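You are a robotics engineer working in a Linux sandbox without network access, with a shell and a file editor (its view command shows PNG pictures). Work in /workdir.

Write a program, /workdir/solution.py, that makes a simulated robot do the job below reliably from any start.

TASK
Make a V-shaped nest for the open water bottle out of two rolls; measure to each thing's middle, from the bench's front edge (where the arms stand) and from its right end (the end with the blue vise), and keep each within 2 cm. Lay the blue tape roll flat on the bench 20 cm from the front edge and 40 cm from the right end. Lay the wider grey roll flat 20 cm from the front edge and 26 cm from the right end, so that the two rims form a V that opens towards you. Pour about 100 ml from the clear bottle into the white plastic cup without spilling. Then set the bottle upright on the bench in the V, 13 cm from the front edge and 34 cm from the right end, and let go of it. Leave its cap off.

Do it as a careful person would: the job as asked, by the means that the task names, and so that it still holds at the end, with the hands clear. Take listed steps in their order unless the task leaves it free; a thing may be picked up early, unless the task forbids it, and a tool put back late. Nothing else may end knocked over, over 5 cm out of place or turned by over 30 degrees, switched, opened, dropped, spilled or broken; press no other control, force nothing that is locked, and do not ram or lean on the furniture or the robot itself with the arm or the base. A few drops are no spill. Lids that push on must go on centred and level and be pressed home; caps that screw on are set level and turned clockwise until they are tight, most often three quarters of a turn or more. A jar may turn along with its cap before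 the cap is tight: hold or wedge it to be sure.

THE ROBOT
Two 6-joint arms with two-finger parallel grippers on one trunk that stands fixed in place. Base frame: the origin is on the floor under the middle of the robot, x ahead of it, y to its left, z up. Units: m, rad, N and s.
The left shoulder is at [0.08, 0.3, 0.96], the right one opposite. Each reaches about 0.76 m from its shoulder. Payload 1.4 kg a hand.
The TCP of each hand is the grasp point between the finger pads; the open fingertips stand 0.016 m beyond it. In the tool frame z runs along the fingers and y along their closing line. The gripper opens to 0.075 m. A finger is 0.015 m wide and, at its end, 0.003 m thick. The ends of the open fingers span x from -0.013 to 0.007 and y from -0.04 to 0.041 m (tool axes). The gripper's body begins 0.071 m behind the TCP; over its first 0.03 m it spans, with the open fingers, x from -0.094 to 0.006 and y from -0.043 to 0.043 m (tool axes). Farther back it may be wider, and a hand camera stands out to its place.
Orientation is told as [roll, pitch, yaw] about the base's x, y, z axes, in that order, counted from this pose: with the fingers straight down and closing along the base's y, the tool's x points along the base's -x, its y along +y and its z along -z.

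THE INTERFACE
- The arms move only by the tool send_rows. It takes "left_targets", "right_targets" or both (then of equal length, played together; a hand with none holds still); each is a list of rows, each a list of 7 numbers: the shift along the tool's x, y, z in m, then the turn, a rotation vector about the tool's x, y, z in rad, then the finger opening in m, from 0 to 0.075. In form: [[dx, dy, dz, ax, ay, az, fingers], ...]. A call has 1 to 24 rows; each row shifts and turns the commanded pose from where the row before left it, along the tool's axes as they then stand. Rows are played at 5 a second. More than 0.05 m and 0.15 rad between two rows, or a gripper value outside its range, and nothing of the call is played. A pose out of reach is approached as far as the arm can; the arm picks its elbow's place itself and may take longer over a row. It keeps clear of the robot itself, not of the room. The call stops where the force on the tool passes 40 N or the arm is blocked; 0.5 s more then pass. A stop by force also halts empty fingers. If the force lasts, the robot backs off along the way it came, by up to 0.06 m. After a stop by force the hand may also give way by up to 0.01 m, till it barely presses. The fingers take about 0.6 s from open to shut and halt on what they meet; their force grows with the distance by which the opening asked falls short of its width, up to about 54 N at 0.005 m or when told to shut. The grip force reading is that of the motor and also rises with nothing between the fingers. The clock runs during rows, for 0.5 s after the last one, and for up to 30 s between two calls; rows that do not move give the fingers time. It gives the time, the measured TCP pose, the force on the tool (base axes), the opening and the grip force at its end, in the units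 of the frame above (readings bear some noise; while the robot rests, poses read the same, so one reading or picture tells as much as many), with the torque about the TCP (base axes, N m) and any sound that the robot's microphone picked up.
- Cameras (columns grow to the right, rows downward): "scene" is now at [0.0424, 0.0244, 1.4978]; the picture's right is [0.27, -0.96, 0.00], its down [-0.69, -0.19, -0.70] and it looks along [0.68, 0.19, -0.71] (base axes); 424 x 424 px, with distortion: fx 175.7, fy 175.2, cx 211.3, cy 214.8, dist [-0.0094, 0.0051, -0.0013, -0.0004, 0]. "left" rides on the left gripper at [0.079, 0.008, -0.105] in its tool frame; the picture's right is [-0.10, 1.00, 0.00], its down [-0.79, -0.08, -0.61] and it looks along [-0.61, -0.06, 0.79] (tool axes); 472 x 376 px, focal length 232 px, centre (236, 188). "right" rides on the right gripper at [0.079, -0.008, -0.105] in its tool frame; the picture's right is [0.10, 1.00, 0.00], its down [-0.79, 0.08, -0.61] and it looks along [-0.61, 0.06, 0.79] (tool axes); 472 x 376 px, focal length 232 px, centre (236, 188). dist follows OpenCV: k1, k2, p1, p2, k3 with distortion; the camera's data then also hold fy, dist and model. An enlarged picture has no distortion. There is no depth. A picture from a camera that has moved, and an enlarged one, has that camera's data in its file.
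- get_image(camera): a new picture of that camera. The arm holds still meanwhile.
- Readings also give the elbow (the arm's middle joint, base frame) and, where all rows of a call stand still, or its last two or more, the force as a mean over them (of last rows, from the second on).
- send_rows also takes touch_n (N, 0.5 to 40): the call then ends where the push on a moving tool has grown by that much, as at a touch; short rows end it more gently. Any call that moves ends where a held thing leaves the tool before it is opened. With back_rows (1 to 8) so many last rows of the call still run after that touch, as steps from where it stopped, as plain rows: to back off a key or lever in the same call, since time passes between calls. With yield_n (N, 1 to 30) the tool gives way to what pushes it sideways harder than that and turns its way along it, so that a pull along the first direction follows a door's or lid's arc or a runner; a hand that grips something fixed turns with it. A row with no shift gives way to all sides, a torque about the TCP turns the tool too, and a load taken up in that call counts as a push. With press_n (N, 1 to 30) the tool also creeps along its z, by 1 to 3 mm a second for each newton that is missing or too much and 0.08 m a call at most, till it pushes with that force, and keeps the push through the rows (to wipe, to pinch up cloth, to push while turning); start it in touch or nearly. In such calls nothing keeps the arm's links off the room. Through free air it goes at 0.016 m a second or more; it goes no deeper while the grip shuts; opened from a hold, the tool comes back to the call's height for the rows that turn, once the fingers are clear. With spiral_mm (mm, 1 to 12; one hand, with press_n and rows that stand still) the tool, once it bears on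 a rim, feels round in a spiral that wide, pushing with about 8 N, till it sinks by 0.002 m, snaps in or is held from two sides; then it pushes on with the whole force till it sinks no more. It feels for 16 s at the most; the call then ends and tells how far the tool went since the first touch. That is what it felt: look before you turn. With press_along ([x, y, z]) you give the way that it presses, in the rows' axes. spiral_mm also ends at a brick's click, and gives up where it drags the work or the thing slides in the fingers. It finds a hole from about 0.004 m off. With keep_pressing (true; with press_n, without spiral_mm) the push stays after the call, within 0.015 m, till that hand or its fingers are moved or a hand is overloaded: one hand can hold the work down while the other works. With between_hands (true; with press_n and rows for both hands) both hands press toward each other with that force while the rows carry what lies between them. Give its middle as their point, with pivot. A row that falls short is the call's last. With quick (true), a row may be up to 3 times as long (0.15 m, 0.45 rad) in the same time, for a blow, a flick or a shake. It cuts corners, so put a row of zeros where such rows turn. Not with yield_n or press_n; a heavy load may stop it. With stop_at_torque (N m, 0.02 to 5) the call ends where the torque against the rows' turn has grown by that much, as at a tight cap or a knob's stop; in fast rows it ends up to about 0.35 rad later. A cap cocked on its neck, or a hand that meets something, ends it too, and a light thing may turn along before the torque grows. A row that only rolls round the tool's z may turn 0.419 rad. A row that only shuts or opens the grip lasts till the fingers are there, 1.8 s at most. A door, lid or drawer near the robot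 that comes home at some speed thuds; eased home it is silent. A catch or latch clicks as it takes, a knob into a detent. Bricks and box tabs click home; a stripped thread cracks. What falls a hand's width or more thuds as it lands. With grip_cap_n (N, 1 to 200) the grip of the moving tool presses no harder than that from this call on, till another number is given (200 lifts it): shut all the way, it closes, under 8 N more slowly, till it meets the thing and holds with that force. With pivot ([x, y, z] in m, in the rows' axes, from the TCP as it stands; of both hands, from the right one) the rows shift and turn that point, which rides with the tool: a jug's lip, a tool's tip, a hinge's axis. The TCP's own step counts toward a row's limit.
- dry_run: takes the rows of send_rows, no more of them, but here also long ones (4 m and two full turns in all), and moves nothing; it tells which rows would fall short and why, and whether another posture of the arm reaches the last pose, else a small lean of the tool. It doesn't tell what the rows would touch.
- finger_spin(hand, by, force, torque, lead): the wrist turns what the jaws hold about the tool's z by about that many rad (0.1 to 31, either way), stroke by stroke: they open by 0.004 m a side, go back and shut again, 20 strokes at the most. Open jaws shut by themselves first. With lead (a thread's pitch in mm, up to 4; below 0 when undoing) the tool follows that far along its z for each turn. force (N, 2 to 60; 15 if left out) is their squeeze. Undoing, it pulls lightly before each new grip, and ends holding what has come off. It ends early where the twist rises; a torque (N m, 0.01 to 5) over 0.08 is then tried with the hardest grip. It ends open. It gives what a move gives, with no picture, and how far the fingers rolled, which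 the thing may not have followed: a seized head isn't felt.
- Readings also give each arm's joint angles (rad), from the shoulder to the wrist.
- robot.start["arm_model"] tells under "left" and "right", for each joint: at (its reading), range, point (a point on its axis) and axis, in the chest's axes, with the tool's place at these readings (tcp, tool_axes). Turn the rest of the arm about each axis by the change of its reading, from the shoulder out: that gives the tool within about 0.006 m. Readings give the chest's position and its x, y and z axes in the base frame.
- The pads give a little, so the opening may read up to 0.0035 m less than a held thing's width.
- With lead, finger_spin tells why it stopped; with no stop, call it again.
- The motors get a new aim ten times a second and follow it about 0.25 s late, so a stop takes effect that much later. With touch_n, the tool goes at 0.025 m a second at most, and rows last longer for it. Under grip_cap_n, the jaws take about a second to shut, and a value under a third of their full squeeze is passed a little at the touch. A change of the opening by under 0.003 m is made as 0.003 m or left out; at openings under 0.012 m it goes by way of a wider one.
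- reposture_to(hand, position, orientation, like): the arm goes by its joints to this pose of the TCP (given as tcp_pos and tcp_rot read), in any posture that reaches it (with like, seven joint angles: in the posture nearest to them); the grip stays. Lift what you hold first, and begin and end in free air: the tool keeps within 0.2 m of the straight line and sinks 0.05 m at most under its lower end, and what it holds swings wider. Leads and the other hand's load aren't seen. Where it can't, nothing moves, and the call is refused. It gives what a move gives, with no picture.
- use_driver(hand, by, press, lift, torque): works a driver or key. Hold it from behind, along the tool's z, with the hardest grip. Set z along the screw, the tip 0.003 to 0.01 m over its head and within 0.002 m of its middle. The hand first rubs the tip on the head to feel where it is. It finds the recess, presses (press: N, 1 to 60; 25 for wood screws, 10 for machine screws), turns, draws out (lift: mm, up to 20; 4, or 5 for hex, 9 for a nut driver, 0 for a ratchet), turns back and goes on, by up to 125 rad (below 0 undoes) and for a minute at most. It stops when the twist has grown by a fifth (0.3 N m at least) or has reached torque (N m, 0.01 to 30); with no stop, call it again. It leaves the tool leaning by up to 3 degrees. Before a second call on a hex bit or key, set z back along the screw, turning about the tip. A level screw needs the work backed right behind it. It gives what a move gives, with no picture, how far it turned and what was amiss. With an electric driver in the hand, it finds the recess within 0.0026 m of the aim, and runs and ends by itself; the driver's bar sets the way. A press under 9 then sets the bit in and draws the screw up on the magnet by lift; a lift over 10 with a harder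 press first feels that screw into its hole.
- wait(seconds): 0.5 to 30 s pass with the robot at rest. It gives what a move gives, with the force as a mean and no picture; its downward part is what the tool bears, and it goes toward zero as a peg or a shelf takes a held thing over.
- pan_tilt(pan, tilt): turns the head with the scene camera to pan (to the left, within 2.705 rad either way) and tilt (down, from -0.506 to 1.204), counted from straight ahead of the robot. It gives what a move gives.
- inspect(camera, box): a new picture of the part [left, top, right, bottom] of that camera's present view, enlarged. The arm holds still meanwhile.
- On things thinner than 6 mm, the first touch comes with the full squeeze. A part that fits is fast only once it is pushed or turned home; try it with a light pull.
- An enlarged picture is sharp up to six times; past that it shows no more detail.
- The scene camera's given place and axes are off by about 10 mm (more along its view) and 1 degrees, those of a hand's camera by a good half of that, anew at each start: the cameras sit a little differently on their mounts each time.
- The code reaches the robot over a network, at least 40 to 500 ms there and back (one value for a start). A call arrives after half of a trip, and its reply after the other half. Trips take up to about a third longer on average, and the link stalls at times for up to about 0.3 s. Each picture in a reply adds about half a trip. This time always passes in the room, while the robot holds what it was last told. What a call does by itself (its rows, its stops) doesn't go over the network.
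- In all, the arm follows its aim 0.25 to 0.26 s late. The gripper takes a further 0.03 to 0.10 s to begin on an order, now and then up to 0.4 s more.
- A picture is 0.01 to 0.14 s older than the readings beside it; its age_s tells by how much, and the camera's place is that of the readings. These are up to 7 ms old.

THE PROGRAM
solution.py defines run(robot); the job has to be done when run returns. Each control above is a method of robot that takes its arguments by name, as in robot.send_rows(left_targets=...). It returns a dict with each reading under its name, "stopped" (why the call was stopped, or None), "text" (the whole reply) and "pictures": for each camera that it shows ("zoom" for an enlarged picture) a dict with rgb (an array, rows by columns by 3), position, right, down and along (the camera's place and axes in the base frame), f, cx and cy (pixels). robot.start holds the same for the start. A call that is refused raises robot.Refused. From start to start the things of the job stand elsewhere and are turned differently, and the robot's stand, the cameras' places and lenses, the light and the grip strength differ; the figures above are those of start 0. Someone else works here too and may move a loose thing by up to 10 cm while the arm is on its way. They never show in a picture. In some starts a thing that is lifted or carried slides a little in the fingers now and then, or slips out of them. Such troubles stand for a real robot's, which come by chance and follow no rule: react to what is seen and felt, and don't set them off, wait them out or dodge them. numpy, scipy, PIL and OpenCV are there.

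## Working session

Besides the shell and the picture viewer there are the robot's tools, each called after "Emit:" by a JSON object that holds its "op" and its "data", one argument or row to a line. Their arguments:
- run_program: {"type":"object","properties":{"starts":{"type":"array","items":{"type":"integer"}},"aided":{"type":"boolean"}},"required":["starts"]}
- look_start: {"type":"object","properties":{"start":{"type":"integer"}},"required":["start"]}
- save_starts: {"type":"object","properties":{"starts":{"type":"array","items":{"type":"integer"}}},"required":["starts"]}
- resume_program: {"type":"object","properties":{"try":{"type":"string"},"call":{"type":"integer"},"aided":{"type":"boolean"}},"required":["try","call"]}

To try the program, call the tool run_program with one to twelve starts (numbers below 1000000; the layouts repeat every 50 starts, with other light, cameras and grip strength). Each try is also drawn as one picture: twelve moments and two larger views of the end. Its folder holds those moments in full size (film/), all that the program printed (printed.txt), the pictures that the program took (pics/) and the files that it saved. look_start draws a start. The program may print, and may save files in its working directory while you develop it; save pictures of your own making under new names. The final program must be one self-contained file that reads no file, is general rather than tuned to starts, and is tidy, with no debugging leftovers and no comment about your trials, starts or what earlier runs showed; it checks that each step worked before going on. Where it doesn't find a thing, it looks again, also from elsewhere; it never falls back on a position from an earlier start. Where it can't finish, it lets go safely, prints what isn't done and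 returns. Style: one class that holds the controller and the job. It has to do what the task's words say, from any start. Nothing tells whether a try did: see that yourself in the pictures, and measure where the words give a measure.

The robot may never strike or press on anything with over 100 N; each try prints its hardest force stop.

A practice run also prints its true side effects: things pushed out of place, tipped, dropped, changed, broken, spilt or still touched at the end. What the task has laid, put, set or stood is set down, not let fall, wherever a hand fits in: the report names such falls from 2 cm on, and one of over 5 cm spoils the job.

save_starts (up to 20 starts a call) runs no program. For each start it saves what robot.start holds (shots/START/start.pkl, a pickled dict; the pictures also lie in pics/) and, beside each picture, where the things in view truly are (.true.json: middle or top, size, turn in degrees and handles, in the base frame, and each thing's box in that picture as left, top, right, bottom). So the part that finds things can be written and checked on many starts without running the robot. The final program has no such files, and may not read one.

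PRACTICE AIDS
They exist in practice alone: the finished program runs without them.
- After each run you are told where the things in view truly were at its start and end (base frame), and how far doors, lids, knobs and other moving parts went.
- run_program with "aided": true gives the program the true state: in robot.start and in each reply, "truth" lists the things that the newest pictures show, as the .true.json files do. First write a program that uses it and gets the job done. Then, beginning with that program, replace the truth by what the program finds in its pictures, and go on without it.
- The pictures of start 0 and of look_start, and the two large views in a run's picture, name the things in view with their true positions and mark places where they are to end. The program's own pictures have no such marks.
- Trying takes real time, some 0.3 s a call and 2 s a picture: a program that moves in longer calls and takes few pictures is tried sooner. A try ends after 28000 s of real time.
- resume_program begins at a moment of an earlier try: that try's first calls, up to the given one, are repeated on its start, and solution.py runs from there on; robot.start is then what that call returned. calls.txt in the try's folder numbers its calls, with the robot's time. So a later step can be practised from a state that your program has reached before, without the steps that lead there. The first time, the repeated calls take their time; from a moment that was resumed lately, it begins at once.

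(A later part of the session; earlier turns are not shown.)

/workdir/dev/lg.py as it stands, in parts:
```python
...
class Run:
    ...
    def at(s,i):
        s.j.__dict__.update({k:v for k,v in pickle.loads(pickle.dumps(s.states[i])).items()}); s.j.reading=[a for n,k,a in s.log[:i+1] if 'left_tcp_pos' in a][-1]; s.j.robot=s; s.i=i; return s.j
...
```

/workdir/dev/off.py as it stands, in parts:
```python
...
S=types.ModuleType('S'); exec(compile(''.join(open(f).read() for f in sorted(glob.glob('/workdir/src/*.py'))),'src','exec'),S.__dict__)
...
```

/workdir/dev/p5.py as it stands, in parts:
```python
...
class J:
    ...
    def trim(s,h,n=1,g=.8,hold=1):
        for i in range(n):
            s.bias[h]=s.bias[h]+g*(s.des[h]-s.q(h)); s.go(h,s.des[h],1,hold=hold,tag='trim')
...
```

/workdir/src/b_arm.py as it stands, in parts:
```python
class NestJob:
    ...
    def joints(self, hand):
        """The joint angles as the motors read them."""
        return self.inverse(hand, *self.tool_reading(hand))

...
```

```bash
cd /workdir; cat src/e_job.py
```

```text
    # ------------------------------------------------------------------ looking

    def survey(self):
        """Look at the bench with both hands; find the arms' faults, the bench and the things."""
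        for height, pitch in ((0.93, 0.25), (1.12, 0.6)):
            self.play({hand: self.line(hand, [0.27, BASE[hand][1], height], self.attitude(0.0, pitch), 0.03)
                       for hand in HANDS}, rest=0)
        views = []
        for index in range(len(SURVEY)):
            self.opening = dict.fromkeys(HANDS, OPEN if index < 3 else 0.0)
            self.play({hand: self.swing(hand, self.postures(hand, 0)[index], 0.04) for hand in HANDS}, rest=2)
            views += [self.photograph(hand) for hand in HANDS]
        tips = {hand: self.fingertips(views[first:6:2]) for first, hand in enumerate(HANDS)}
        sightings = self.track(views)
        self.adjust(views, sightings, {}, [(max(0.7, 20 * 0.55 ** turn), 0) for turn in range(10)], tips)
        self.find_bench(views)
        found = self.find(views[2:], 0.3)
        misses = self.adjust(views, sightings, dict.fromkeys(found, 0.05),
                             [(0.7, reach) for reach in (6, 5, 4, 3, 3, 2, 2)], tips)
        self.keep_fixed_landmarks(misses)
        self.map_clutter(views)
        self.surveyed = dict(self.fault)
        if len(found) < len(THINGS):
            self.look_again()
        self.cup_home = self.place["cup"]

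    def find(self, views, least):
        """Search the whole work area; gives the things that fit better than `least` somewhere."""
        known, self.place = self.place, {}
        for name in THINGS:
            place = self.search(name, views[::len(views) // 7 + 1], self.on_bench((0.2, 0.44)), (0.19, 0.42), 0.007)[0]
            place, score = self.search(name, views, place, 0.012, 0.002)
            note("find", name, len(views), score, self.measures(place) - [LIPPING, 0])
            if score > least:
                self.place[name] = place
        found, self.place = list(self.place), {**known, **self.place}
        return found

    def located_view(self, hand, blur=1.0):
        """A picture whose camera's pose has been fitted to the landmarks and the bench's edges."""
        view = self.photograph(hand, blur)
        self.adjust([view], self.sightings_in([view]), {}, [(slack, 0) for slack in (6, 3, 1.5, 0.7)])
        return view

    def look_again(self):
        """Find all things anew, from more and more postures."""
        views, self.fault = [], dict(self.surveyed)
        for indices in ((1, 2, 3), (0, 5), (6, 4)):
            for index, hand in product(indices, HANDS):
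                posture = self.postures(hand, 0)[index]
                if self.airspace(hand, posture, self.aim[OTHER[hand]]) > 0.02:
                    self.opening[hand] = 0.0
                    self.travel(hand, posture)
                    views.append(self.located_view(hand))
            found = self.find(views, 0.3)
            self.adjust(views, self.sightings_in(views), dict.fromkeys(found, 0.01),
                        [(0.7, reach) for reach in (4, 3, 2, 2)])
            if len(found) == len(THINGS):
                note("places", {name: self.measures(place) - [LIPPING, 0] for name, place in self.place.items()})
                return
        raise LookupError("not found: " + ", ".join(name for name in THINGS if name not in found))

    def shows(self, view, name):
        """Whether enough of a thing should show in a view to go by."""
        return self.agreement(view, *self.outline(name, self.place[name], view.eye, 24), (name,))[1].mean() > 0.35

    def confirm(self, view, name, reach):
        """Where a view shows a thing, which must be within `reach` of where it is expected."""
        place, score = self.search(name, [view], self.place[name], reach, 0.002)
        elsewhere, rival = self.search(name, [view], self.place[name], 0.12, 0.004)
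        note("confirm", view.hand, name, score, rival, place - self.place[name], elsewhere - self.place[name])
        if score < 0.2 or score < min(rival - 0.15, 0.6):
            raise RuntimeError("the %s is not where it was" % name)
        return place

    def check_places(self, view):
        """Check that the things which show, but for the held one, are in their places; gives them."""
        names = [name for name in THINGS if name != self.holds() and self.shows(view, name)]
        for name in names:
            self.confirm(view, name, 0.014)
        return names

    def watch(self):
        """A picture from the hand that watches, checked for things that have moved."""
        view = self.photograph(OTHER[self.grip.hand])
        view.leeway = 0.0
        self.check_places(view)
        return view

    def measure(self, view, name):
        """Fit a thing's place to an enlarged picture from the hand that watches; gives the picture."""
        view.close_ups[name] = self.close_up(view, name)
        self.adjust([view], self.sightings_in([]), {name: 0.01}, [(0.7, reach) for reach in (3, 2, 1.5, 1)])
        note("watch", {name: self.measures(self.place[name]) - [LIPPING, 0]})
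        return view.close_ups[name]

    def sight(self, grip, reach):
        """Tell from the hand's own camera just where the hand is against the thing before it."""
        view = self.located_view(grip.hand, 2.5)
        before = self.place[grip.name]
        self.place[grip.name] = self.confirm(view, grip.name, reach)
        self.adjust([view], self.sightings_in([view]), {grip.name: 0.004}, [(0.7, pixels) for pixels in (9, 6, 4, 3, 2)])
        note("sight", grip.name, self.place[grip.name] - before,
             self.pose_at(grip.hand, view.joints + view.play)[0] - self.pose_at(grip.hand, view.joints)[0])
        self.fault[grip.hand] = self.fault[grip.hand] + np.pad(view.play, (0, 9))

    # ------------------------------------------------------------------ handling

    def holds(self):
        """The name of the thing that a hand has shut on, if any."""
        return self.grip.name if self.grip and not self.opening[self.grip.hand] else None

    def post_watcher(self, grip, name, points, busy, steep=0.45):
        """Bring the other hand to where its camera sees the points, and find just where that is."""
        hand = OTHER[grip.hand]
        self.opening[hand], self.fault[hand] = 0.0, self.surveyed[hand]
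        self.travel(hand, self.station(hand, points, name, np.vstack([self.aim[grip.hand], busy]), grip, steep))
        view = self.located_view(hand)
        view.leeway = 2 * PLAY_SPREAD
        self.adjust([view], self.sightings_in([view]), dict.fromkeys(self.check_places(view), 0.0007),
                    [(0.7, reach) for reach in (6, 5, 4, 3, 2, 1.5, 1)])
        note("post", view.eye - self.camera_at(hand, view.joints, self.fault[hand])[0])
        self.fault[hand] = self.fault[hand] + np.pad(view.play, (0, 9))

    def watch_over(self, grip, place, busy):
        """Post the other hand to see the thing as it is set down at a place."""
        points = self.outline(grip.name, place, BASE[OTHER[grip.hand]] + EZ, 16)[0]
        self.post_watcher(grip, grip.name, points, np.vstack([busy, self.holding(grip, place)]))

    def pick_up(self, grip):
        """Go in stage by stage, with a look at each; shut the jaws and lift."""
        hand, name, hold = grip.hand, grip.name, HOLDS[grip.name]
        self.opening[hand] = hold.opening
        self.travel(hand, self.way_in(grip, self.place[name], 0))
        self.settle(hand, 0.003)
        self.grip = grip
        self.watch()
        for stage in range(3):
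            self.sight(grip, 0.006 if stage else 0.014)
            path = self.way_in(grip, self.place[name], stage + np.linspace(0, 1, 7)[1:])
            self.creep(hand, path, 3 if stage else 6)
            if stage < 2:
                self.settle(hand, 0.002)
        note("arrived", self.lag(hand))
        if np.linalg.norm(self.lag(hand)) > 0.008:
            raise RuntimeError("something is in the fingers' way at the %s" % name)
        self.robot.get_image(camera=hand)  # DEV
        self.set_jaws(hand, 0.0, grip_cap_n=hold.force)
        self.check_grip()
        self.robot.get_image(camera=hand)  # DEV
        grip.offset[2] += self.lag(hand)[2]
        self.play({hand: self.holding(grip, self.place[name], np.linspace(0, LIFT, 5))}, hold.weight)
        self.settle(hand, 0.003)
        self.check_grip()
        self.robot.get_image(camera=hand)  # DEV

    def gripping(self):
        """Whether the jaws stand as wide as they do on the thing that they are to hold."""
        hold = HOLDS[self.grip.name]
        return abs(self.reading[self.grip.hand + "_gripper_width"] - hold.width) < hold.give

    def check_grip(self):
        note("width", self.reading[self.grip.hand + "_gripper_width"])
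        if not self.gripping():
            raise RuntimeError("the %s is not in the grip" % self.grip.name)

    def carry(self, way, short=0.0):
        """Carry the held thing along the way, up to `short` before its end; gives where it is then."""
        run = np.cumsum(np.linalg.norm(np.diff(way, axis=0, prepend=way[:1]), axis=1))
        length = max(run[-1] - short, 0.0)
        left = np.linspace(1, 0, int(length / 0.009) + 3)[1:] ** 1.3
        places = np.transpose([np.interp(length * (1 - left), run, part) for part in way.T])
        for leg in np.array_split(places, len(places) // 10 + 1):
            self.watch()
            self.creep(self.grip.hand, self.holding(self.grip, leg, LIFT))
            self.place[self.grip.name] = leg[-1]
            self.check_grip()
        self.robot.get_image(camera=self.grip.hand)  # DEV
        return places[-1]

    def lower(self, spot):
        """Stand the held thing on the bench, and let the bench take its weight."""
        grip = self.grip
        self.play({grip.hand: self.holding(grip, spot, [0.012, 0.009])})
        self.settle(grip.hand, 0.001)
        self.play({grip.hand: self.holding(grip, spot, [0.006, 0.003, 0.001, 0.0])}, rest=0)
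        self.play({grip.hand: self.holding(grip, spot, [-0.001, -0.002, -0.003])}, 0.0)

    def put_down(self, way, within):
        """Carry the held thing to the end of the way, set it down till it is right, and let go."""
        grip, name, goal = self.grip, self.grip.name, way[-1]
        spot = self.carry(way, max(0.0, 0.008 - self.elbow_room(name, goal)))
        for tries_left in reversed(range(5)):
            self.lower(spot)
            view = self.watch()
            self.place[name] = self.confirm(view, name, 0.024)
            self.measure(view, name)
            miss, lag = goal - self.place[name], self.lag(grip.hand)[:2]
            note("miss", miss, lag, within)
            if np.linalg.norm(miss) < within or not tries_left:
                break
            self.play({grip.hand: self.holding(grip, spot, [0.0, 0.005, 0.01])}, HOLDS[name].weight)
            spot, self.place[name] = spot + miss + 0.5 * lag, goal
        self.let_go()

    def let_go(self):
        """Open the jaws and draw the hand out by its way in."""
        hand, hold = self.grip.hand, HOLDS[self.grip.name]
        self.set_jaws(hand, hold.opening)
        tcp, axes = self.pose_at(hand, self.aim[hand])
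        ahead = np.cross(axes[:, 1], EZ)
        for (back, lift), stride in zip(hold.way[1::-1], (2, 8)):
            self.creep(hand, self.line(hand, tcp - back * ahead + lift * EZ, axes, 0.009), stride)
        self.grip = None

    def break_off(self):
        """After trouble: set down what is still held, and take the hand away."""
        if self.grip:
            hand = self.grip.hand
            if self.holds() and self.gripping():
                tcp, axes = self.pose_at(hand, self.aim[hand])
                with suppress(RuntimeError):
                    self.play({hand: self.line(hand, self.raised(tcp[:2], self.grip.offset[2]), axes, 0.003)}, 0.0)
            self.take_over(hand)
            self.let_go()

    def clear_off(self, hand):
        """Take a hand up and out of the other's way."""
        self.travel(hand, self.postures(hand, 0)[0])

    def move(self, plan, within):
        grip = plan.grip
        note("MOVE", grip.name, grip.hand, np.degrees([grip.turn, grip.pitch]), grip.offset[1], self.measures(plan.way[[0, -1]]).ravel() - [LIPPING, 0, LIPPING, 0], plan.cost)
        self.watch_over(grip, plan.way[-1], plan.passes)
        self.pick_up(grip)
        self.put_down(plan.way, within)

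    # ------------------------------------------------------------------ the job

    def share_out(self):
        """Settle the final places; gives the things that may stay, and the slack there is."""
        self.final, slack = self.arrange(())
        if slack < 0:
            self.cup_leeway += 0.02
            return self.share_out()
        stay = []
        for name in THINGS if self.poured > ENOUGH_ML else THINGS[:3]:
            final, left = self.arrange([*stay, name])
            if left > (min(0.006, slack - 0.001) if name == "cup" and "tape" not in stay else min(0.004, slack / 3)):
                self.final = final
                stay.append(name)
        return stay, slack

    def with_way_made(self, planner, blockers):
        """The plan itself, and then plans that take something out of its way."""
        for count in range(len(blockers) + 1):
            for but in combinations(blockers, count):
                plan = planner(but)
                if plan and not but:
                    yield plan
                for blocker in but if plan else ():
                    yield from islice(self.parkings(blocker, plan), 4)

    def with_cup_placed(self, planner, *arguments):
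        """What a planner would give if the cup stood in its final place."""
        now, self.place["cup"] = self.place["cup"], self.final["cup"]
        plan = planner(*arguments)
        self.place["cup"] = now
        return plan

    def options(self, stay):
        """Plans for the task's next step, or that make way for it; the likeliest come first."""
        def bring(name):
            blockers = [other for other in ("bottle", "cup", "grey")
                        if other != name and (other == "cup" or other not in stay)]
            if name not in stay:
                yield from self.with_way_made(partial(self.plan_carry, name, self.final[name]), blockers)

        if "tape" not in stay:
            lay_tape = partial(self.plan_carry, "tape", self.final["tape"], ("bottle",))
            if not lay_tape() and self.with_cup_placed(lay_tape):
                yield from islice(bring("cup"), 4)
            yield from bring("tape")
        elif "grey" not in stay:
            yield from bring("grey")
        elif self.poured > ENOUGH_ML:
            yield from bring("bottle")
        else:
            if getattr(self.with_cup_placed(self.plan_pour), "finishes", False):
                yield from islice(bring("cup"), 4)
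            yield from filter(None, [self.plan_pour()])
        yield from bring("cup")

    def rehearse(self, stay, plan):
        """The cost of a plan and of the rest of the job after it, worked out in the mind."""
        before, stay, cost = (dict(self.place), self.poured), set(stay), 0.0
        for _ in range(8):
            name = plan.grip.name
            self.place[name] = self.final[name] if plan.finishes else plan.way[-1]
            self.poured = POUR_ML if plan.side else self.poured
            stay = stay | {name} if plan.finishes else stay - {name}
            cost += MOVE_COST + plan.cost
            plan = next(self.options(stay), None)
            if not plan:
                break
        self.place, self.poured = before
        return cost + 100 * (len(THINGS) - len(stay))

    def next_plan(self, stay):
        """The first option if it is plain sailing, else the one that makes the job easiest."""
        options = self.options(stay)
        first = next(options, None)
        if not first or first.finishes and first.cost < MOVE_COST:
            return first
        return min([first, *islice(options, 6)], key=partial(self.rehearse, stay))
```

```bash
cd /workdir; cat src/f_pour.py dev/rec.py; cat dev/nt.sh dev/lg.py dev/t18.py dev/ed.py
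```

```text
    # ------------------------------------------------------------------ pouring

    def inner_wall(self, view):
        """The colour of the cup's far wall from its floor up, as greenish blue against red."""
        cup = self.place["cup"]
        close = self.measure(view, "cup")
        found, self.place["cup"] = self.place["cup"], cup
        if np.linalg.norm(found - cup) > 0.01:
            raise RuntimeError("the cup has moved")
        angles = np.arctan2(*(found - view.eye[:2])[::-1]) + np.linspace(-0.5, 0.5, 41)
        heights = LEVELS[:, None, None]
        wall = np.c_[np.cos(angles), np.sin(angles), 0 * angles] * (CUP_INSIDE + CUP_FLARE * heights)
        pixels = np.float32(self.project(close, self.raised(found) + wall + heights * EZ))
        return np.log(cv2.remap(close.image, pixels, None, cv2.INTER_LINEAR) + 10) @ [-1, 0.5, 0.5]

    def gauge(self, view, before):
        """The millilitres in the cup, by the line up to which its wall has changed colour."""
        change = np.median(self.inner_wall(view) - before, axis=1)
        step = -12.5 * ndimage.gaussian_filter1d(change, 5, order=1)
        level = LEVELS[step.argmax()]
        note("level", np.array([level]), step.max())
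        if step.max() < 0.022:
            return self.poured
        return 1e6 * np.pi * (CUP_INSIDE + CUP_FLARE * (level + CUP_FLOOR) / 2) ** 2 * (level - CUP_FLOOR)

    def tilt_to(self, plan, tilt, pace=2.5):
        """Bring the bottle to a tilt, in degrees."""
        grip = plan.grip
        upright = self.pose_at(grip.hand, self.aim[grip.hand])[1] @ self.attitude(0.0, grip.pitch)[2]
        now = np.degrees(np.arccos(min(upright[2], 1.0)))
        tilts = np.linspace(now, tilt, int(abs(tilt - now) / pace) + 2)[1:]
        self.creep(grip.hand, self.pouring(grip, plan.side, np.radians(tilts)), 6)

    def fill_cup(self, plan):
        """Tilt the bottle step by step while the other hand watches the water rise in the cup."""
        hand, tilt = plan.grip.hand, FIRST_TILT
        self.watch()
        try:
            self.tilt_to(plan, tilt)
            self.settle(hand, 0.002)
            view = self.watch()
            before = self.inner_wall(view)
            self.robot.get_image(camera=hand)  # DEV
            while self.poured < POUR_ML - 6 and tilt < MOST_TILT + 4:
                tilt += np.clip((POUR_ML - self.poured) / 35, 0.4, 2.5) if tilt > 68 else 4.0
                self.tilt_to(plan, tilt)
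                self.correct(hand)
                self.check_grip()
                gauged = []
                for _ in range(3 if self.poured else 1):
                    self.reading = self.robot.wait(seconds=1.0)
                    gauged.append(self.gauge(view, before))
                self.poured = np.mean(gauged[-2:])
                note("tilt", tilt, np.degrees(self.joints(hand) - self.aim[hand]).round(1).tolist(), np.round(gauged).tolist(), self.lag(hand))
            self.robot.get_image(camera=hand)  # DEV
        finally:
            self.tilt_to(plan, 0.0, 4.0)
        self.poured = np.mean([self.gauge(view, before) for _ in range(3)])
        note("poured", self.poured)
        if self.poured < ENOUGH_ML and tilt > MOST_TILT:
            raise LookupError("the cup does not fill")

    def pour(self, plan):
        """Pour, and take the bottle on into the V if the grip allows it."""
        grip = plan.grip
        note("POUR", grip.hand, np.degrees([grip.turn, grip.pitch]), plan.side, plan.finishes)
        around = np.arange(12) * np.pi / 6
        level = self.raised(self.place["cup"] + 0.036 * np.c_[np.cos(around), np.sin(around)], 0.03)
        self.post_watcher(grip, "cup", level, plan.passes, 0.83)
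        self.pick_up(grip)
        self.carry(plan.way)
        self.fill_cup(plan)
        self.share_out()
        way = self.way_to_nest(grip, plan.way[-1])
        if way is None:
            way = plan.way[-1:]
        self.watch_over(grip, way[-1], self.holding(grip, way, LIFT))
        self.put_down(way, 0.003)

    # ------------------------------------------------------------------ the whole

    def step(self, plan, slack):
        """Carry out a plan; after trouble, let go. Then look at how things stand."""
        grip = plan.grip
        try:
            if self.airspace(grip.hand, self.aim[grip.hand], self.aim[OTHER[grip.hand]]) < 0.02:
                self.clear_off(grip.hand)
            if plan.side:
                self.pour(plan)
            else:
                self.move(plan, np.clip(slack / 2, 0.0007, 0.003) if plan.finishes else 0.008)
            cup = self.place["cup"]
        except RuntimeError as trouble:
            print("Starting over with the %s: %s." % (grip.name, trouble))
            note("TROUBLE", trouble)
            cup = None if self.holds() == "cup" else self.place["cup"]
            self.break_off()
            self.find([self.located_view(hand) for hand in HANDS], 0.55)
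        self.look_again()
        if cup is not None and np.linalg.norm(self.place["cup"] - cup) > 0.025:
            self.cup_home = self.cup_home + self.place["cup"] - cup  # someone else has moved it

    def work(self):
        """Do the job step by step, and tell how it ended."""
        self.survey()
        note("places", {name: self.measures(place) - [LIPPING, 0] for name, place in self.place.items()})
        for _ in range(14):
            stay, slack = self.share_out()
            if len(stay) == len(THINGS):
                break
            plan = self.next_plan(stay)
            if not plan:
                raise LookupError("no way was found to go on")
            self.step(plan, slack)
        print("poured %.0f" % self.poured, {name: (1000 * (self.measures(place) - [LIPPING, 0])).round().tolist() for name, place in self.place.items()})


# ---- dev recorder
import pickle as _pk, traceback as _tb, copy as _cp
_R=[None]; _QUIET=("watch","width","level","tilt")
def _f(a):
    if isinstance(a,dict): return ' '.join('%s=%s'%(k,_f(v)) for k,v in a.items())
    if isinstance(a,np.ndarray): return str((a*1000).round(1).tolist() if np.abs(a).max()<1 else a.round(1).tolist()).replace(' ','')
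    return '%.4g'%a if isinstance(a,(float,np.floating)) else str(a)
def note(*a):
    t='%d %s'%(len(_R[0].log)-1,' '.join(map(_f,a))); _R[0].notes.append(t)
class _Rec:
    def __init__(s, r): s.r=r; s.start=r.start; s.Refused=r.Refused; s.log=[('start',{},r.start)]; s.notes=[]; s.job=None; s.states={}
    def __getattr__(s, n):
        def f(**k):
            a=getattr(s.r,n)(**k); s.log.append((n,k,a))
            j=s.job; s.states[len(s.log)-1]=_cp.deepcopy({x:getattr(j,x,None) for x in ('aim','command','trim','load','fault','place','grip','opening','bench','final','poured')})
            return a
        return f
def run(robot):
    r=_R[0]=_Rec(robot); job=r.job=NestJob(r)
    try: job.work()
    except Exception: print(''.join(_tb.format_exc().splitlines(True)[-7:]))
    finally:
        _pk.dump((r.log,r.notes),open('log.pkl','wb')); open('notes.txt','w').write('\n'.join(r.notes)+'\n')
        _pk.dump((r.states,{k:v for k,v in job.__dict__.items() if k!='robot'}),open('state.pkl','wb'))
# notes without the routine lines
grep -vE " (find|width|level|confirm|watch|station|sight) " runs/$1_start$2/notes.txt | cut -c1-${3:-170}
from off import *
import sys
NAMES={"painter's tape roll":'tape','edge banding roll':'grey','water bottle':'bottle','empty mixing cup':'cup'}
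class Run:
    def __init__(s,run):
        s.dir=run if '/' in run else glob.glob('/workdir/runs/%s_start%s'%tuple(run.split(':')))[0]
        s.log,s.notes=pickle.load(open(s.dir+'/log.pkl','rb')); s.states,d=pickle.load(open(s.dir+'/state.pkl','rb'))
        s.j=S.NestJob.__new__(S.NestJob); s.j.__dict__=d; s.start=s.log[0][2]
    def at(s,i):
        s.j.__dict__.update({k:v for k,v in pickle.loads(pickle.dumps(s.states[i])).items()}); s.j.reading=[a for n,k,a in s.log[:i+1] if 'left_tcp_pos' in a][-1]; s.j.robot=s; s.i=i; return s.j
    def get_image(s,camera): return s.log[s.i][2]
    def inspect(s,camera,box): s.i+=1; return s.log[s.i][2]
    def view(s,i):
        j=s.at(i); S.note=lambda *a:None; v=j.located_view(s.log[i][1]['camera']); v.rgb=s.log[i][2]['pictures'][v.hand]['rgb']; return j,v
    def truth(s,i): return {NAMES[t['name']]:t for t in (s.log[i][2].get('truth') or []) if t['name'] in NAMES}
    def pic(s,i): return np.ascontiguousarray(list(s.log[i][2]['pictures'].values())[0]['rgb'][::-1,::-1])
    def show(s,a,b):
        for i in range(a,min(b+1,len(s.log))):
            n,k,r=s.log[i]; j=s.at(i)
            if n in('send_rows','wait'):
                hs=[h for h in S.HANDS if h+'_targets' in k] or ([j.grip.hand] if j.grip else [])
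                for h in hs:
                    p,A=j.pose_at(h,j.joints(h)); pa,Aa=j.pose_at(h,j.aim[h])
                    print(i,'%.1f'%r['clock'],h[0],len(k.get(h+'_targets',[])),'tcp',(np.append(j.measures(p[:2])-[.004,0],p[2]-.86)*1e3).round().astype(int),'err',((p-pa)*1e3).round(1),np.degrees(j.joints(h)-j.aim[h]).round(1),'w %.4f'%r[h+'_gripper_width'],'F',r[h+'_force'],r['stopped'] or '',r.get('sound') or '')
            else: print(i,n,k.get('camera'),{n:(t['centre'],t['tilt']) for n,t in s.truth(i).items()})
if __name__=='__main__': Run(sys.argv[1]).show(int(sys.argv[2]),int(sys.argv[3]))
from lg import *
# montage of pictures: run:start:i,i,i ...
ims=[]
for a in sys.argv[2:]:
    r,s,I=a.split(':'); R=Run(r+':'+s)
    for i in map(int,I.split(',')):
        while 'pictures' not in R.log[i][2] or not R.log[i][2]['pictures']: i+=1
        im=R.pic(i); cv2.putText(im,'%s:%d'%(s,i),(4,16),0,.55,(255,255,0),1); ims.append(im)
c=int(sys.argv[1]); ims+=[ims[0]*0]*(-len(ims)%c)
M=np.vstack([np.hstack(ims[i:i+c]) for i in range(0,len(ims),c)]); k=min(1,1420/M.shape[1])
cv2.imwrite('/tmp/a.png',cv2.resize(M,None,fx=k,fy=k,interpolation=cv2.INTER_AREA)[...,::-1])
import glob
A,B,C,D,E,F=['/workdir/src/'+n for n in ('a_head.py','b_arm.py','c_see.py','d_plan.py','e_job.py','f_pour.py')]
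def _where(a):
    hits=[(f,open(f).read()) for f in sorted(glob.glob('/workdir/src/*.py'))]; hits=[(f,s) for f,s in hits for _ in range(s.count(a))]
    if len(hits)!=1: print('!! EDIT FAILED',len(hits),'hits:',a[:90]); return None,None
    return hits[0]
def sub(a,b):
    f,s=_where(a)
    if f: open(f,'w').write(s.replace(a,b))
def between(a,b,new):
    f,s=_where(a)
    if f:
        i=s.index(a); k=s.find(b,i+1) if b else len(s)
        if k<0: print('!! EDIT FAILED end:',b); return
        open(f,'w').write(s[:i]+new+s[k:])
```

```bash
cd /workdir; for s in 225 211; do echo == $s; sh dev/nt.sh 013 $s 150; done
```

```text
== 225
23 places tape=[217.3,663.9] grey=[178.0,142.8] cup=[239.3,434.2] bottle=[54.9,397.4]
23 MOVE cup left [0.0,58.0] 0.038 [239.3,434.2,272.1,461.7] 0.832
26 post [0.9,-6.2,3.6]
42 arrived [-0.4,-0.6,9.9]
42 TROUBLE something is in the fingers' way at the cup
65 places tape=[217.6,664.3] grey=[178.1,142.6] cup=[239.6,434.4] bottle=[55.1,397.2]
65 MOVE cup left [0.0,58.0] 0.038 [239.6,434.4,272.1,461.7] 0.8309
68 post [-0.1,-3.1,2.9]
87 arrived [-2.0,-1.7,1.8]
107 miss [-22.2,-6.2] [4.3,-0.8] 0.003
118 miss [6.5,5.1] [0.9,-1.3] 0.003
129 miss [-1.6,-3.4] [3.5,-1.0] 0.003
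139 miss [2.2,0.3] [1.3,-0.4] 0.003
160 places tape=[217.4,664.3] grey=[178.1,142.6] cup=[272.5,452.7] bottle=[55.1,397.4]
160 MOVE bottle left [0.0,80.0] 0 [55.1,397.4,86.0,770.0] 0.5317
163 post [1.1,-0.4,1.5]
183 arrived [0.1,-0.1,-1.2]
219 miss [-5.2,-6.8] [-1.7,0.1] 0.008
229 miss [0.5,3.1] [1.0,1.4] 0.008
250 places tape=[217.5,664.4] grey=[178.2,142.6] cup=[272.7,453.3] bottle=[88.0,765.0]
250 MOVE tape left [0.0,42.0] -0.045 [217.5,664.4,192.5,394.9] 0.518
253 post [5.2,2.2,-0.8]
272 arrived [1.3,-0.3,2.9]
305 miss [-0.5,5.2] [1.4,0.3] 0.003
316 miss [0.6,-1.2] [-0.2,0.4] 0.003
337 places tape=[190.5,399.7] grey=[178.1,142.7] cup=[274.2,453.4] bottle=[87.6,765.4]
337 MOVE grey right [-12.0,40.0] -0.048 [178.1,142.7,204.3,256.0] 0.5674
341 post [3.7,0.5,-3.2]
357 arrived [-0.0,-1.6,0.3]
375 miss [-7.0,-0.3] [1.8,1.0] 0.003
384 miss [1.6,-0.1] [-0.7,0.3] 0.003
405 places tape=[190.4,399.4] grey=[204.5,255.8] cup=[273.7,452.8] bottle=[88.0,765.1]
405 POUR left [0.0,80.0] 1 True
408 post [4.3,-1.3,-2.5]
427 arrived [-1.4,-0.9,-7.2]
457 tilt 60 [-0.2, 0.4, -0.3, 0.2, 0.5, -0.5] [0.0] [0.1,-0.8,-3.6]
460 tilt 64 [-0.1, 0.1, -0.2, -0.4, 0.2, 0.1] [0.0] [0.5,-0.3,1.9]
463 tilt 68 [-0.1, -0.2, -0.0, 0.2, 0.1, 0.1] [0.0] [-0.4,-0.4,1.4]
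466 tilt 72 [0.0, -0.2, 0.2, -0.1, -0.1, 0.2] [0.0] [-0.6,0.5,0.9]
469 tilt 74.5 [0.0, -0.0, 0.2, 0.0, 0.1, 0.0] [0.0] [-0.7,0.7,-1.7]
472 tilt 77 [0.1, 0.1, 0.2, 0.3, -0.2, -0.1] [0.0] [-0.4,0.5,-3.4]
475 tilt 79.5 [-0.1, 0.2, 0.1, -0.4, 0.1, -0.1] [0.0] [-0.4,-0.9,-1.4]
478 tilt 82 [-0.1, 0.2, -0.3, -0.3, 0.1, 0.1] [47.0] [0.6,-1.1,0.4]
485 tilt 83.5 [-0.1, 0.3, -0.4, -0.5, 0.1, 0.2] [76.0, 92.0, 94.0] [1.0,-0.9,2.4]
492 tilt 83.9 [-0.1, 0.1, -0.5, -0.6, 0.1, -0.1] [111.0, 111.0, 111.0] [1.2,-0.9,4.7]
500 poured 114.6
503 post [1.7,0.5,-1.9]
531 miss [-9.9,1.1] [0.6,-0.3] 0.003
542 miss [3.7,-4.7] [-3.3,0.9] 0.003
550 miss [-3.8,2.0] [0.4,-1.1] 0.003
560 miss [4.1,-2.3] [-3.3,1.8] 0.003
569 miss [-0.3,1.3] [-1.3,-0.2] 0.003
590 places tape=[190.6,399.5] grey=[204.5,255.5] cup=[274.2,453.5] bottle=[122.2,329.0]
== 211
23 places tape=[187.7,567.8] grey=[159.0,98.6] cup=[200.6,435.6] bottle=[36.8,418.2]
23 MOVE cup left [0.0,52.0] 0.038 [200.6,435.6,126.0,750.0] 1.041
26 post [0.9,-0.3,0.6]
42 arrived [0.3,-0.2,1.9]
73 miss [-12.3,-7.1] [1.6,-0.5] 0.008
84 miss [-2.1,-4.5] [0.1,0.0] 0.008
102 places tape=[188.3,567.7] grey=[159.3,98.3] cup=[129.2,750.3] bottle=[37.4,418.1]
102 MOVE tape left [-12.0,53.0] 0.045 [188.3,567.7,202.5,383.4] 1.544
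105 post [3.2,1.3,-3.4]
116 arrived [-0.6,-0.3,1.0]
142 miss [-7.1,-1.2] [-0.9,-0.1] 0.001296
152 miss [-0.6,0.0] [0.1,-0.6] 0.001296
170 places tape=[202.8,380.7] grey=[159.3,98.1] cup=[130.0,750.5] bottle=[37.1,418.1]
170 MOVE tape right [-12.0,48.0] -0.045 [202.8,380.7,202.5,383.4] 0.6004
173 post [5.2,3.6,-2.0]
186 arrived [-0.1,-0.4,1.3]
206 miss [-9.7,1.5] [0.9,1.0] 0.001296
216 miss [1.8,-0.0] [-0.8,0.3] 0.001296
225 miss [-0.6,-1.4] [0.3,0.8] 0.001296
236 miss [-0.1,-0.6] [-0.4,1.0] 0.001296
254 places tape=[203.2,388.7] grey=[159.4,98.1] cup=[129.6,750.2] bottle=[37.6,418.2]
254 MOVE tape right [-12.0,48.0] -0.045 [203.2,388.7,202.5,383.4] 0.6782
257 post [5.4,2.4,-2.3]
272 arrived [0.4,-0.0,1.2]
292 miss [-8.9,3.1] [0.4,-0.1] 0.001296
303 miss [0.3,1.2] [-0.8,0.9] 0.001296
321 places tape=[201.0,386.5] grey=[159.4,98.2] cup=[129.6,750.0] bottle=[37.3,418.1]
321 MOVE grey right [0.0,40.0] -0.048 [159.4,98.2,200.2,254.6] 0.4519
324 post [4.1,-0.5,-6.1]
335 arrived [-0.6,0.4,-0.8]
361 miss [-6.4,-5.3] [0.1,0.7] 0.001296
370 miss [1.4,-0.1] [-1.5,-1.0] 0.001296
380 miss [-1.2,-1.1] [0.1,1.3] 0.001296
391 miss [0.9,0.9] [-1.4,-0.6] 0.001296
409 places tape=[201.0,386.6] grey=[198.1,251.5] cup=[129.6,750.3] bottle=[37.3,418.2]
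409 MOVE cup left [0.0,45.0] 0.038 [129.6,750.3,200.2,484.6] 0.8945
412 post [3.2,-1.1,-3.2]
423 arrived [-0.2,-0.3,-1.1]
454 miss [-13.7,-10.5] [4.1,-1.4] 0.001296
463 miss [2.1,0.5] [1.1,-0.3] 0.001296
474 miss [-4.4,3.4] [4.6,-2.2] 0.001296
484 miss [-0.5,0.7] [2.9,-0.9] 0.001296
502 places tape=[200.8,386.5] grey=[197.7,251.3] cup=[203.5,485.0] bottle=[37.1,417.9]
502 MOVE cup left [0.0,45.0] 0.038 [203.5,485.0,200.5,484.5] 0.1211
505 post [5.0,2.1,-5.0]
520 arrived [0.5,-0.7,1.4]
539 miss [-16.7,0.2] [1.7,-0.2] 0.001296
550 miss [0.6,2.5] [0.9,-1.0] 0.001296
557 miss [-1.0,3.4] [3.4,-1.2] 0.001296
568 miss [-1.9,-5.0] [1.5,-0.6] 0.001296
579 miss [-1.4,2.8] [2.9,-1.8] 0.001296
597 places tape=[201.0,386.7] grey=[197.9,251.4] cup=[204.8,482.8] bottle=[37.2,418.2]
597 POUR left [0.0,80.0] 1 True
600 post [2.8,1.8,0.3]
613 arrived [0.5,-0.2,-0.4]
644 tilt 60 [0.1, 0.1, 0.2, -0.7, -0.3, -0.1] [0.0] [0.2,0.6,-0.4]
647 tilt 64 [0.0, 0.0, 0.1, -0.1, -0.3, 0.2] [0.0] [-0.1,-0.2,-1.0]
650 tilt 68 [-0.1, -0.1, -0.0, -0.0, 0.3, -0.3] [0.0] [-0.3,-0.0,0.8]
653 tilt 72 [0.1, 0.1, 0.0, 0.0, -0.0, 0.4] [0.0] [0.1,0.7,-0.9]
656 tilt 74.5 [-0.0, 0.2, -0.0, 0.1, 0.2, -0.3] [0.0] [-0.2,0.2,-2.7]
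659 tilt 77 [-0.1, 0.4, -0.0, -0.2, 0.3, 0.2] [0.0] [-0.1,-0.2,-2.6]
662 tilt 79.5 [0.0, 0.2, 0.2, -0.2, -0.1, 0.2] [0.0] [-0.2,-0.2,-2.4]
665 tilt 82 [0.0, -0.3, -0.3, 0.2, -0.1, -0.4] [30.0] [0.6,-0.3,3.5]
672 tilt 83.99 [-0.0, -0.4, -0.4, -0.4, 0.0, 0.5] [78.0, 99.0, 113.0] [0.7,-0.5,8.0]
680 poured 117.5
683 post [3.7,0.9,-3.0]
713 miss [-11.4,2.1] [0.2,-0.2] 0.003
724 miss [4.3,-3.7] [-3.5,2.0] 0.003
732 miss [-2.4,1.7] [-0.3,-0.3] 0.003
750 places tape=[201.2,386.6] grey=[197.9,251.0] cup=[204.5,481.7] bottle=[123.8,328.9]
```

```bash
cd /workdir; grep -E " (sight|MOVE|POUR|miss|arrived) " runs/013_start211/notes.txt | cut -c1-120 | awk '/MOVE|POUR/{n=0} /miss/{n++; if(n>1) next} {print}'; python dev/lg.py 013:211 183 208 | cut -c1-220
```

```text
23 MOVE cup left [0.0,52.0] 0.038 [200.6,435.6,126.0,750.0] 1.041
30 sight cup [-6.2,-6.9] [-0.1,-3.1,-5.4]
32 sight cup [-0.5,4.9] [1.4,3.6,0.5]
40 sight cup [1.7,-3.0] [0.0,-1.4,-1.5]
42 arrived [0.3,-0.2,1.9]
73 miss [-12.3,-7.1] [1.6,-0.5] 0.008
102 MOVE tape left [-12.0,53.0] 0.045 [188.3,567.7,202.5,383.4] 1.544
109 sight tape [-5.9,-0.7] [0.7,0.1,-4.1]
111 sight tape [-0.7,-0.4] [0.0,2.4,0.4]
114 sight tape [-0.7,1.4] [0.1,1.2,-0.6]
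116 arrived [-0.6,-0.3,1.0]
142 miss [-7.1,-1.2] [-0.9,-0.1] 0.001296
170 MOVE tape right [-12.0,48.0] -0.045 [202.8,380.7,202.5,383.4] 0.6004
177 sight tape [-2.3,-1.7] [-0.2,-0.8,-3.8]
180 sight tape [0.4,-1.6] [-0.7,1.5,-0.6]
184 sight tape [-0.7,-0.7] [-0.1,-0.6,0.0]
186 arrived [-0.1,-0.4,1.3]
206 miss [-9.7,1.5] [0.9,1.0] 0.001296
254 MOVE tape right [-12.0,48.0] -0.045 [203.2,388.7,202.5,383.4] 0.6782
262 sight tape [-3.9,-1.8] [-0.8,-0.2,-4.1]
265 sight tape [-0.1,1.0] [-1.4,3.6,-0.4]
270 sight tape [-0.7,-0.5] [-0.1,-0.8,-0.3]
272 arrived [0.4,-0.0,1.2]
292 miss [-8.9,3.1] [0.4,-0.1] 0.001296
321 MOVE grey right [0.0,40.0] -0.048 [159.4,98.2,200.2,254.6] 0.4519
328 sight grey [-5.1,-3.7] [-1.8,1.0,-2.1]
330 sight grey [-0.2,-0.5] [-0.3,-2.8,-0.9]
333 sight grey [-0.4,-1.8] [-0.3,-1.4,0.4]
335 arrived [-0.6,0.4,-0.8]
361 miss [-6.4,-5.3] [0.1,0.7] 0.001296
409 MOVE cup left [0.0,45.0] 0.038 [129.6,750.3,200.2,484.6] 0.8945
416 sight cup [-3.8,-5.9] [2.7,-2.4,-3.1]
418 sight cup [-1.3,-0.7] [0.1,1.1,-0.3]
421 sight cup [-0.8,-1.8] [-0.1,-0.7,-1.1]
423 arrived [-0.2,-0.3,-1.1]
454 miss [-13.7,-10.5] [4.1,-1.4] 0.001296
502 MOVE cup left [0.0,45.0] 0.038 [203.5,485.0,200.5,484.5] 0.1211
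509 sight cup [-4.6,1.2] [1.3,0.3,-4.0]
512 sight cup [-0.7,-0.4] [1.0,2.7,-0.6]
518 sight cup [0.5,-1.0] [0.2,-0.8,-1.2]
520 arrived [0.5,-0.7,1.4]
539 miss [-16.7,0.2] [1.7,-0.2] 0.001296
597 POUR left [0.0,80.0] 1 True
605 sight bottle [-13.9,3.4] [-0.8,-0.1,-2.9]
608 sight bottle [-0.6,0.6] [-0.3,0.9,-2.4]
611 sight bottle [0.5,-0.9] [0.2,-0.6,0.2]
613 arrived [0.5,-0.2,-0.4]
713 miss [-11.4,2.1] [0.2,-0.2] 0.003
183 346.3 r 2 tcp [209 333  60] err [-0.  -0.4 -0.9] [-0.1 -0.2  0.6 -0.5  0.2 -0.1] w 0.0498 F [3.4, 1.0, 1.6]  
184 get_image right {'tape': ([0.623, -0.019, 0.878], 0), 'grey': ([0.58, -0.3, 0.871], 0), 'bottle': ([0.458, 0.018, 0.966], 0), 'cup': ([0.549, 0.345, 0.903], 0)}
185 348.9 r 4 tcp [207 331  41] err [-1.  -1.2 -3.1] [-0.  -0.2  1.1 -0.7 -0.2  0.2] w 0.0498 F [-4.5, -1.9, -1.0]  
186 350.5 r 4 tcp [208 332  29] err [-0.1 -0.4  1.3] [-0.  -0.2  0.1  0.  -0.   0. ] w 0.0498 F [-1.6, -1.4, 2.4]  
187 get_image right {'tape': ([0.623, -0.019, 0.878], 0), 'grey': ([0.58, -0.3, 0.871], 0), 'bottle': ([0.458, 0.018, 0.966], 0), 'cup': ([0.549, 0.345, 0.903], 0)}
188 354.1 r 6 tcp [209 333  28] err [ 0.5  0.4 -0.2] [-0.   0.   0.1 -0.3  0.1  0.1] w 0.0221 F [-7.4, -3.0, 0.0]  
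189 get_image right {'tape': ([0.625, -0.02, 0.878], 0), 'grey': ([0.58, -0.3, 0.871], 0), 'bottle': ([0.458, 0.018, 0.966], 0), 'cup': ([0.549, 0.345, 0.903], 0)}
190 356.7 r 6 tcp [207 331  38] err [-1.1 -1.6 -4. ] [-0.   0.5 -0.6  1.  -0.3 -0.1] w 0.0219 F [1.6, 1.9, -1.6]  
191 358.0 r 2 tcp [208 331  38] err [-0.8 -1.3 -3.5] [-0.   0.5 -0.6  0.9 -0.1 -0.1] w 0.0219 F [2.1, 1.6, -2.0]  
192 359.2 r 2 tcp [209 332  40] err [ 0.2 -0.3 -2.2] [ 0.   0.2  0.1 -0.2 -0.2 -0. ] w 0.0219 F [3.6, 1.3, -3.3]  
193 get_image right {'tape': ([0.626, -0.021, 0.888], 1), 'grey': ([0.58, -0.3, 0.871], 0), 'bottle': ([0.458, 0.018, 0.966], 0), 'cup': ([0.549, 0.345, 0.903], 0)}
194 get_image left {'tape': ([0.626, -0.021, 0.888], 1), 'grey': ([0.58, -0.3, 0.871], 0), 'bottle': ([0.458, 0.018, 0.966], 0), 'cup': ([0.549, 0.345, 0.903], 0)}
195 361.7 r 3 tcp [215 340  51] err [ 2.  -0.1  9.7] [-0.1 -1.1  0.7 -0.9  0.  -0.2] w 0.0218 F [-7.6, -4.0, -1.4]  
196 get_image right {'tape': ([0.634, -0.015, 0.9], 3), 'grey': ([0.58, -0.3, 0.871], 0), 'bottle': ([0.458, 0.018, 0.966], 0), 'cup': ([0.549, 0.345, 0.903], 0)}
197 363.7 r 3 tcp [215 340  42] err [1.2 0.8 5.3] [ 0.  -0.7  0.5 -0.8  0.1 -0.2] w 0.0218 F [1.4, 0.0, 0.8]  
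198 365.0 r 2 tcp [213 340  35] err [-0.5  0.3 -1.3] [ 0.1 -0.3  1.  -0.9 -0.  -0.1] w 0.0218 F [-0.5, -0.8, -0.3]  
199 366.2 r 2 tcp [213 340  34] err [-0.6  0.4 -2.7] [ 0.1 -0.2  1.  -0.9 -0.1 -0.1] w 0.0218 F [-5.6, -2.8, -1.3]  
200 367.5 r 2 tcp [213 340  35] err [-0.8 -0.  -1.7] [ 0.   0.   0.2 -0.1  0.1 -0.1] w 0.0218 F [-7.3, -3.8, -2.2]  
201 368.8 r 2 tcp [213 340  37] err [-0.2  0.3 -0.1] [ 0.   0.2 -0.5  0.5  0.1 -0.1] w 0.0218 F [-8.0, -3.9, -2.5]  
202 370.0 r 2 tcp [214 340  37] err [0.1 0.3 0.4] [ 0.1  0.1 -0.4  0.3 -0.2  0.1] w 0.0218 F [-0.9, -0.9, 0.5]  
203 371.7 r 4 tcp [214 340  32] err [0.5 0.3 4. ] [ 0.1 -0.1 -0.6  0.5 -0.3  0.2] w 0.0218 F [1.5, 1.0, 0.0]  
204 373.8 r 4 tcp [214 341  30] err [0.9 1.  5.2] [-0.  -0.2 -0.6  0.4  0.1  0.2] w 0.0218 F [1.9, 0.7, 2.2]  
205 get_image left {'tape': ([0.633, -0.013, 0.879], 2), 'grey': ([0.58, -0.3, 0.871], 0), 'bottle': ([0.458, 0.018, 0.966], 0), 'cup': ([0.549, 0.345, 0.903], 0)}
206 inspect left {'tape': ([0.633, -0.013, 0.879], 1), 'grey': ([0.58, -0.3, 0.871], 0), 'bottle': ([0.458, 0.018, 0.966], 0), 'cup': ([0.549, 0.345, 0.903], 0)}
207 376.9 r 4 tcp [213 340  36] err [-0.6  0.2 -1.3] [ 0.   0.8 -1.7  1.7 -0.1  0.4] w 0.0218 F [-2.4, -1.1, -3.6]  
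208 378.4 r 3 tcp [205 341  30] err [ 0.5 -0.5 -6.7] [-0.1  1.1 -1.   0.7 -0.1  0.5] w 0.0218 F [7.4, 3.4, -0.7]  
```

```bash
cd /workdir; python dev/lg.py 013:209 160 186 | cut -c1-200; PYTHONPATH=dev python - <<'E'
from lg import *
R=Run('013:209')
for i in range(172,184):
    n,k,r=R.log[i]
    if n=='send_rows':
        j=R.at(i); h=[h for h in S.HANDS if h+'_targets' in k][0]
        print(i,h,'cmd',np.degrees(j.command[h]).round(1),'meas',np.degrees(j.joints(h)).round(1),'trim',np.degrees(j.trim[h]).round(1))
print(R.log[177][2]['text'][:900])
E
```

```text
160 329.1 l 2 tcp [ 54 287  85] err [-0.5 -0.3  1.2] [-0.1 -0.3  0.3 -0.2  0.2  0.1] w 0.0056 F [-2.7, 1.8, -0.5]  
161 330.3 l 2 tcp [ 52 288  85] err [-2.2  1.3  1.1] [-0.1 -0.1 -0.3  1.   0.2  0.2] w 0.0056 F [-10.0, 10.6, -2.8]  
162 332.0 l 4 tcp [ 52 288  85] err [-1.6  1.2 10. ] [-0.1 -0.1 -2.3  2.8  0.2  0.2] w 0.0056 F [-0.4, 0.0, 2.8]  
163 333.6 l 4 tcp [ 55 286  84] err [ 0.9 -1.5 12.1] [-0.1 -0.2 -2.1  1.6  0.1  0.2] w 0.0056 F [3.7, -2.9, 3.8]  
164 get_image right {'tape': ([0.67, 0.27, 0.878], 0), 'grey': ([0.622, -0.211, 0.871], 0), 'bottle': ([0.562, 0.382, 0.966], 0), 'cup': ([0.53, -0.096, 0.905], 4)}
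165 inspect right {'tape': ([0.67, 0.27, 0.878], 0), 'grey': ([0.622, -0.211, 0.871], 0), 'bottle': ([0.562, 0.382, 0.966], 0), 'cup': ([0.53, -0.097, 0.905], 4)}
166 336.5 l 4 tcp [ 51 290  86] err [-2.9  2.4  1. ] [-0.1 -0.1 -0.5  1.5  0.1  0.1] w 0.0056 F [-2.7, 2.8, -2.4]  
167 337.9 l 3 tcp [ 45 284  86] err [2.1 1.6 1.8] [ 0.2  0.4 -1.2  0.9  0.1  0.5] w 0.0056 F [4.0, -4.1, 2.5]  
168 339.2 l 2 tcp [ 43 284  86] err [0.6 1.2 2. ] [ 0.  -0.2 -0.   0.1  0.4  0.1] w 0.0056 F [7.3, -6.8, 3.5]  
169 340.4 l 2 tcp [ 43 283  85] err [0.5 0.5 1.6] [ 0.  -0.1 -0.1  0.1  0.3 -0.1] w 0.0056 F [4.0, -3.5, 2.0]  
170 341.7 l 2 tcp [ 43 283  85] err [ 0.1 -0.1  1.1] [ 0.1 -0.2  0.2 -0.2 -0.2  0.1] w 0.0056 F [0.3, -0.8, 0.1]  
171 342.9 l 2 tcp [ 42 282  85] err [-0.1 -0.3  1.1] [ 0.  -0.2  0.2 -0.1 -0.2  0.1] w 0.0056 F [-0.9, 0.4, -0.4]  
172 344.3 l 2 tcp [ 42 282  85] err [-0.2 -0.4  1.1] [ 0.  -0.2  0.2 -0.1 -0.2  0. ] w 0.0056 F [3.9, -3.6, 2.3]  
173 346.0 l 4 tcp [ 43 281  84] err [ 0.7 -2.1  8.9] [-0.  -0.5 -0.6  0.2 -0.2 -0.1] w 0.0056 F [-0.6, -0.2, 2.1]  
174 347.6 l 4 tcp [ 44 280  83] err [ 1.5 -3.  11.5] [-0.  -0.9 -0.3 -0.4 -0.2 -0. ] w 0.0056 F [3.6, -3.8, 5.6]  
175 get_image right {'tape': ([0.67, 0.27, 0.878], 0), 'grey': ([0.622, -0.211, 0.871], 0), 'bottle': ([0.562, 0.382, 0.966], 0), 'cup': ([0.52, -0.103, 0.905], 4)}
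176 inspect right {'tape': ([0.67, 0.27, 0.878], 0), 'grey': ([0.622, -0.211, 0.871], 0), 'bottle': ([0.562, 0.382, 0.966], 0), 'cup': ([0.52, -0.103, 0.905], 4)}
177 350.6 l 6 tcp [ 45 280  84] err [ 2.6 -2.8 12.6] [ 0.  -0.9 -0.5 -0.5 -0.1 -0.1] w 0.0396 F [-3.0, 1.8, -1.5]  
178 352.0 l 3 tcp [ 38 284  77] err [ -4.3   0.8 -10.8] [-0.2 -2.7  8.  -6.8 -0.1 -0.2] w 0.0396 F [3.0, -2.6, -0.7]  
179 353.4 l 3 tcp [ 40 283  92] err [ -2.1   0.7 -10.8] [-0.1 -2.8  8.2 -7.1 -0.1 -0.2] w 0.0396 F [-4.7, 4.2, -1.2]  
180 354.9 l 3 tcp [ 40 285 104] err [ -2.7   2.3 -14.5] [ 0.  -3.4  9.8 -7.5 -0.2 -0.1] w 0.0396 F [-4.5, 4.4, -2.6]  
181 356.2 l 2 tcp [ 40 286 111] err [ -3.    2.9 -15.8] [ 0.  -4.  11.1 -8.3 -0.1 -0.1] w 0.0396 F [-4.3, 4.3, -2.2]  
182 358.2 l 6 tcp [  1 295 123] err [ -2.3   2.7 -14.1] [ 0.1 -3.2  9.2 -7.9 -0.1 -0.2] w 0.0396 F [5.5, -5.3, 2.3]  
183 361.9 l 13 tcp [-240  519  309] err [ -9.8  10.9 -25.4] [ 2.2 -9.8 14.7 -8.1 -1.9  0.7] w 0.0000 F [0.0, -0.2, 1.8]  
184 363.4 l 3 tcp [-240  519  309] err [ -9.8  11.  -25.4] [ 2.3 -9.8 14.7 -8.1 -2.   0.7] w 0.0000 F [-0.9, -0.9, 1.8]  Traceback (most recent call last):
  File "<stdin>", line 1, in <module>
  File "/workdir/dev/lg.py", line 1, in <module>
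    from off import *
  File "/workdir/dev/off.py", line 2, in <module>
    import numpy as np, cv2
ModuleNotFoundError: No module named 'cv2'
```

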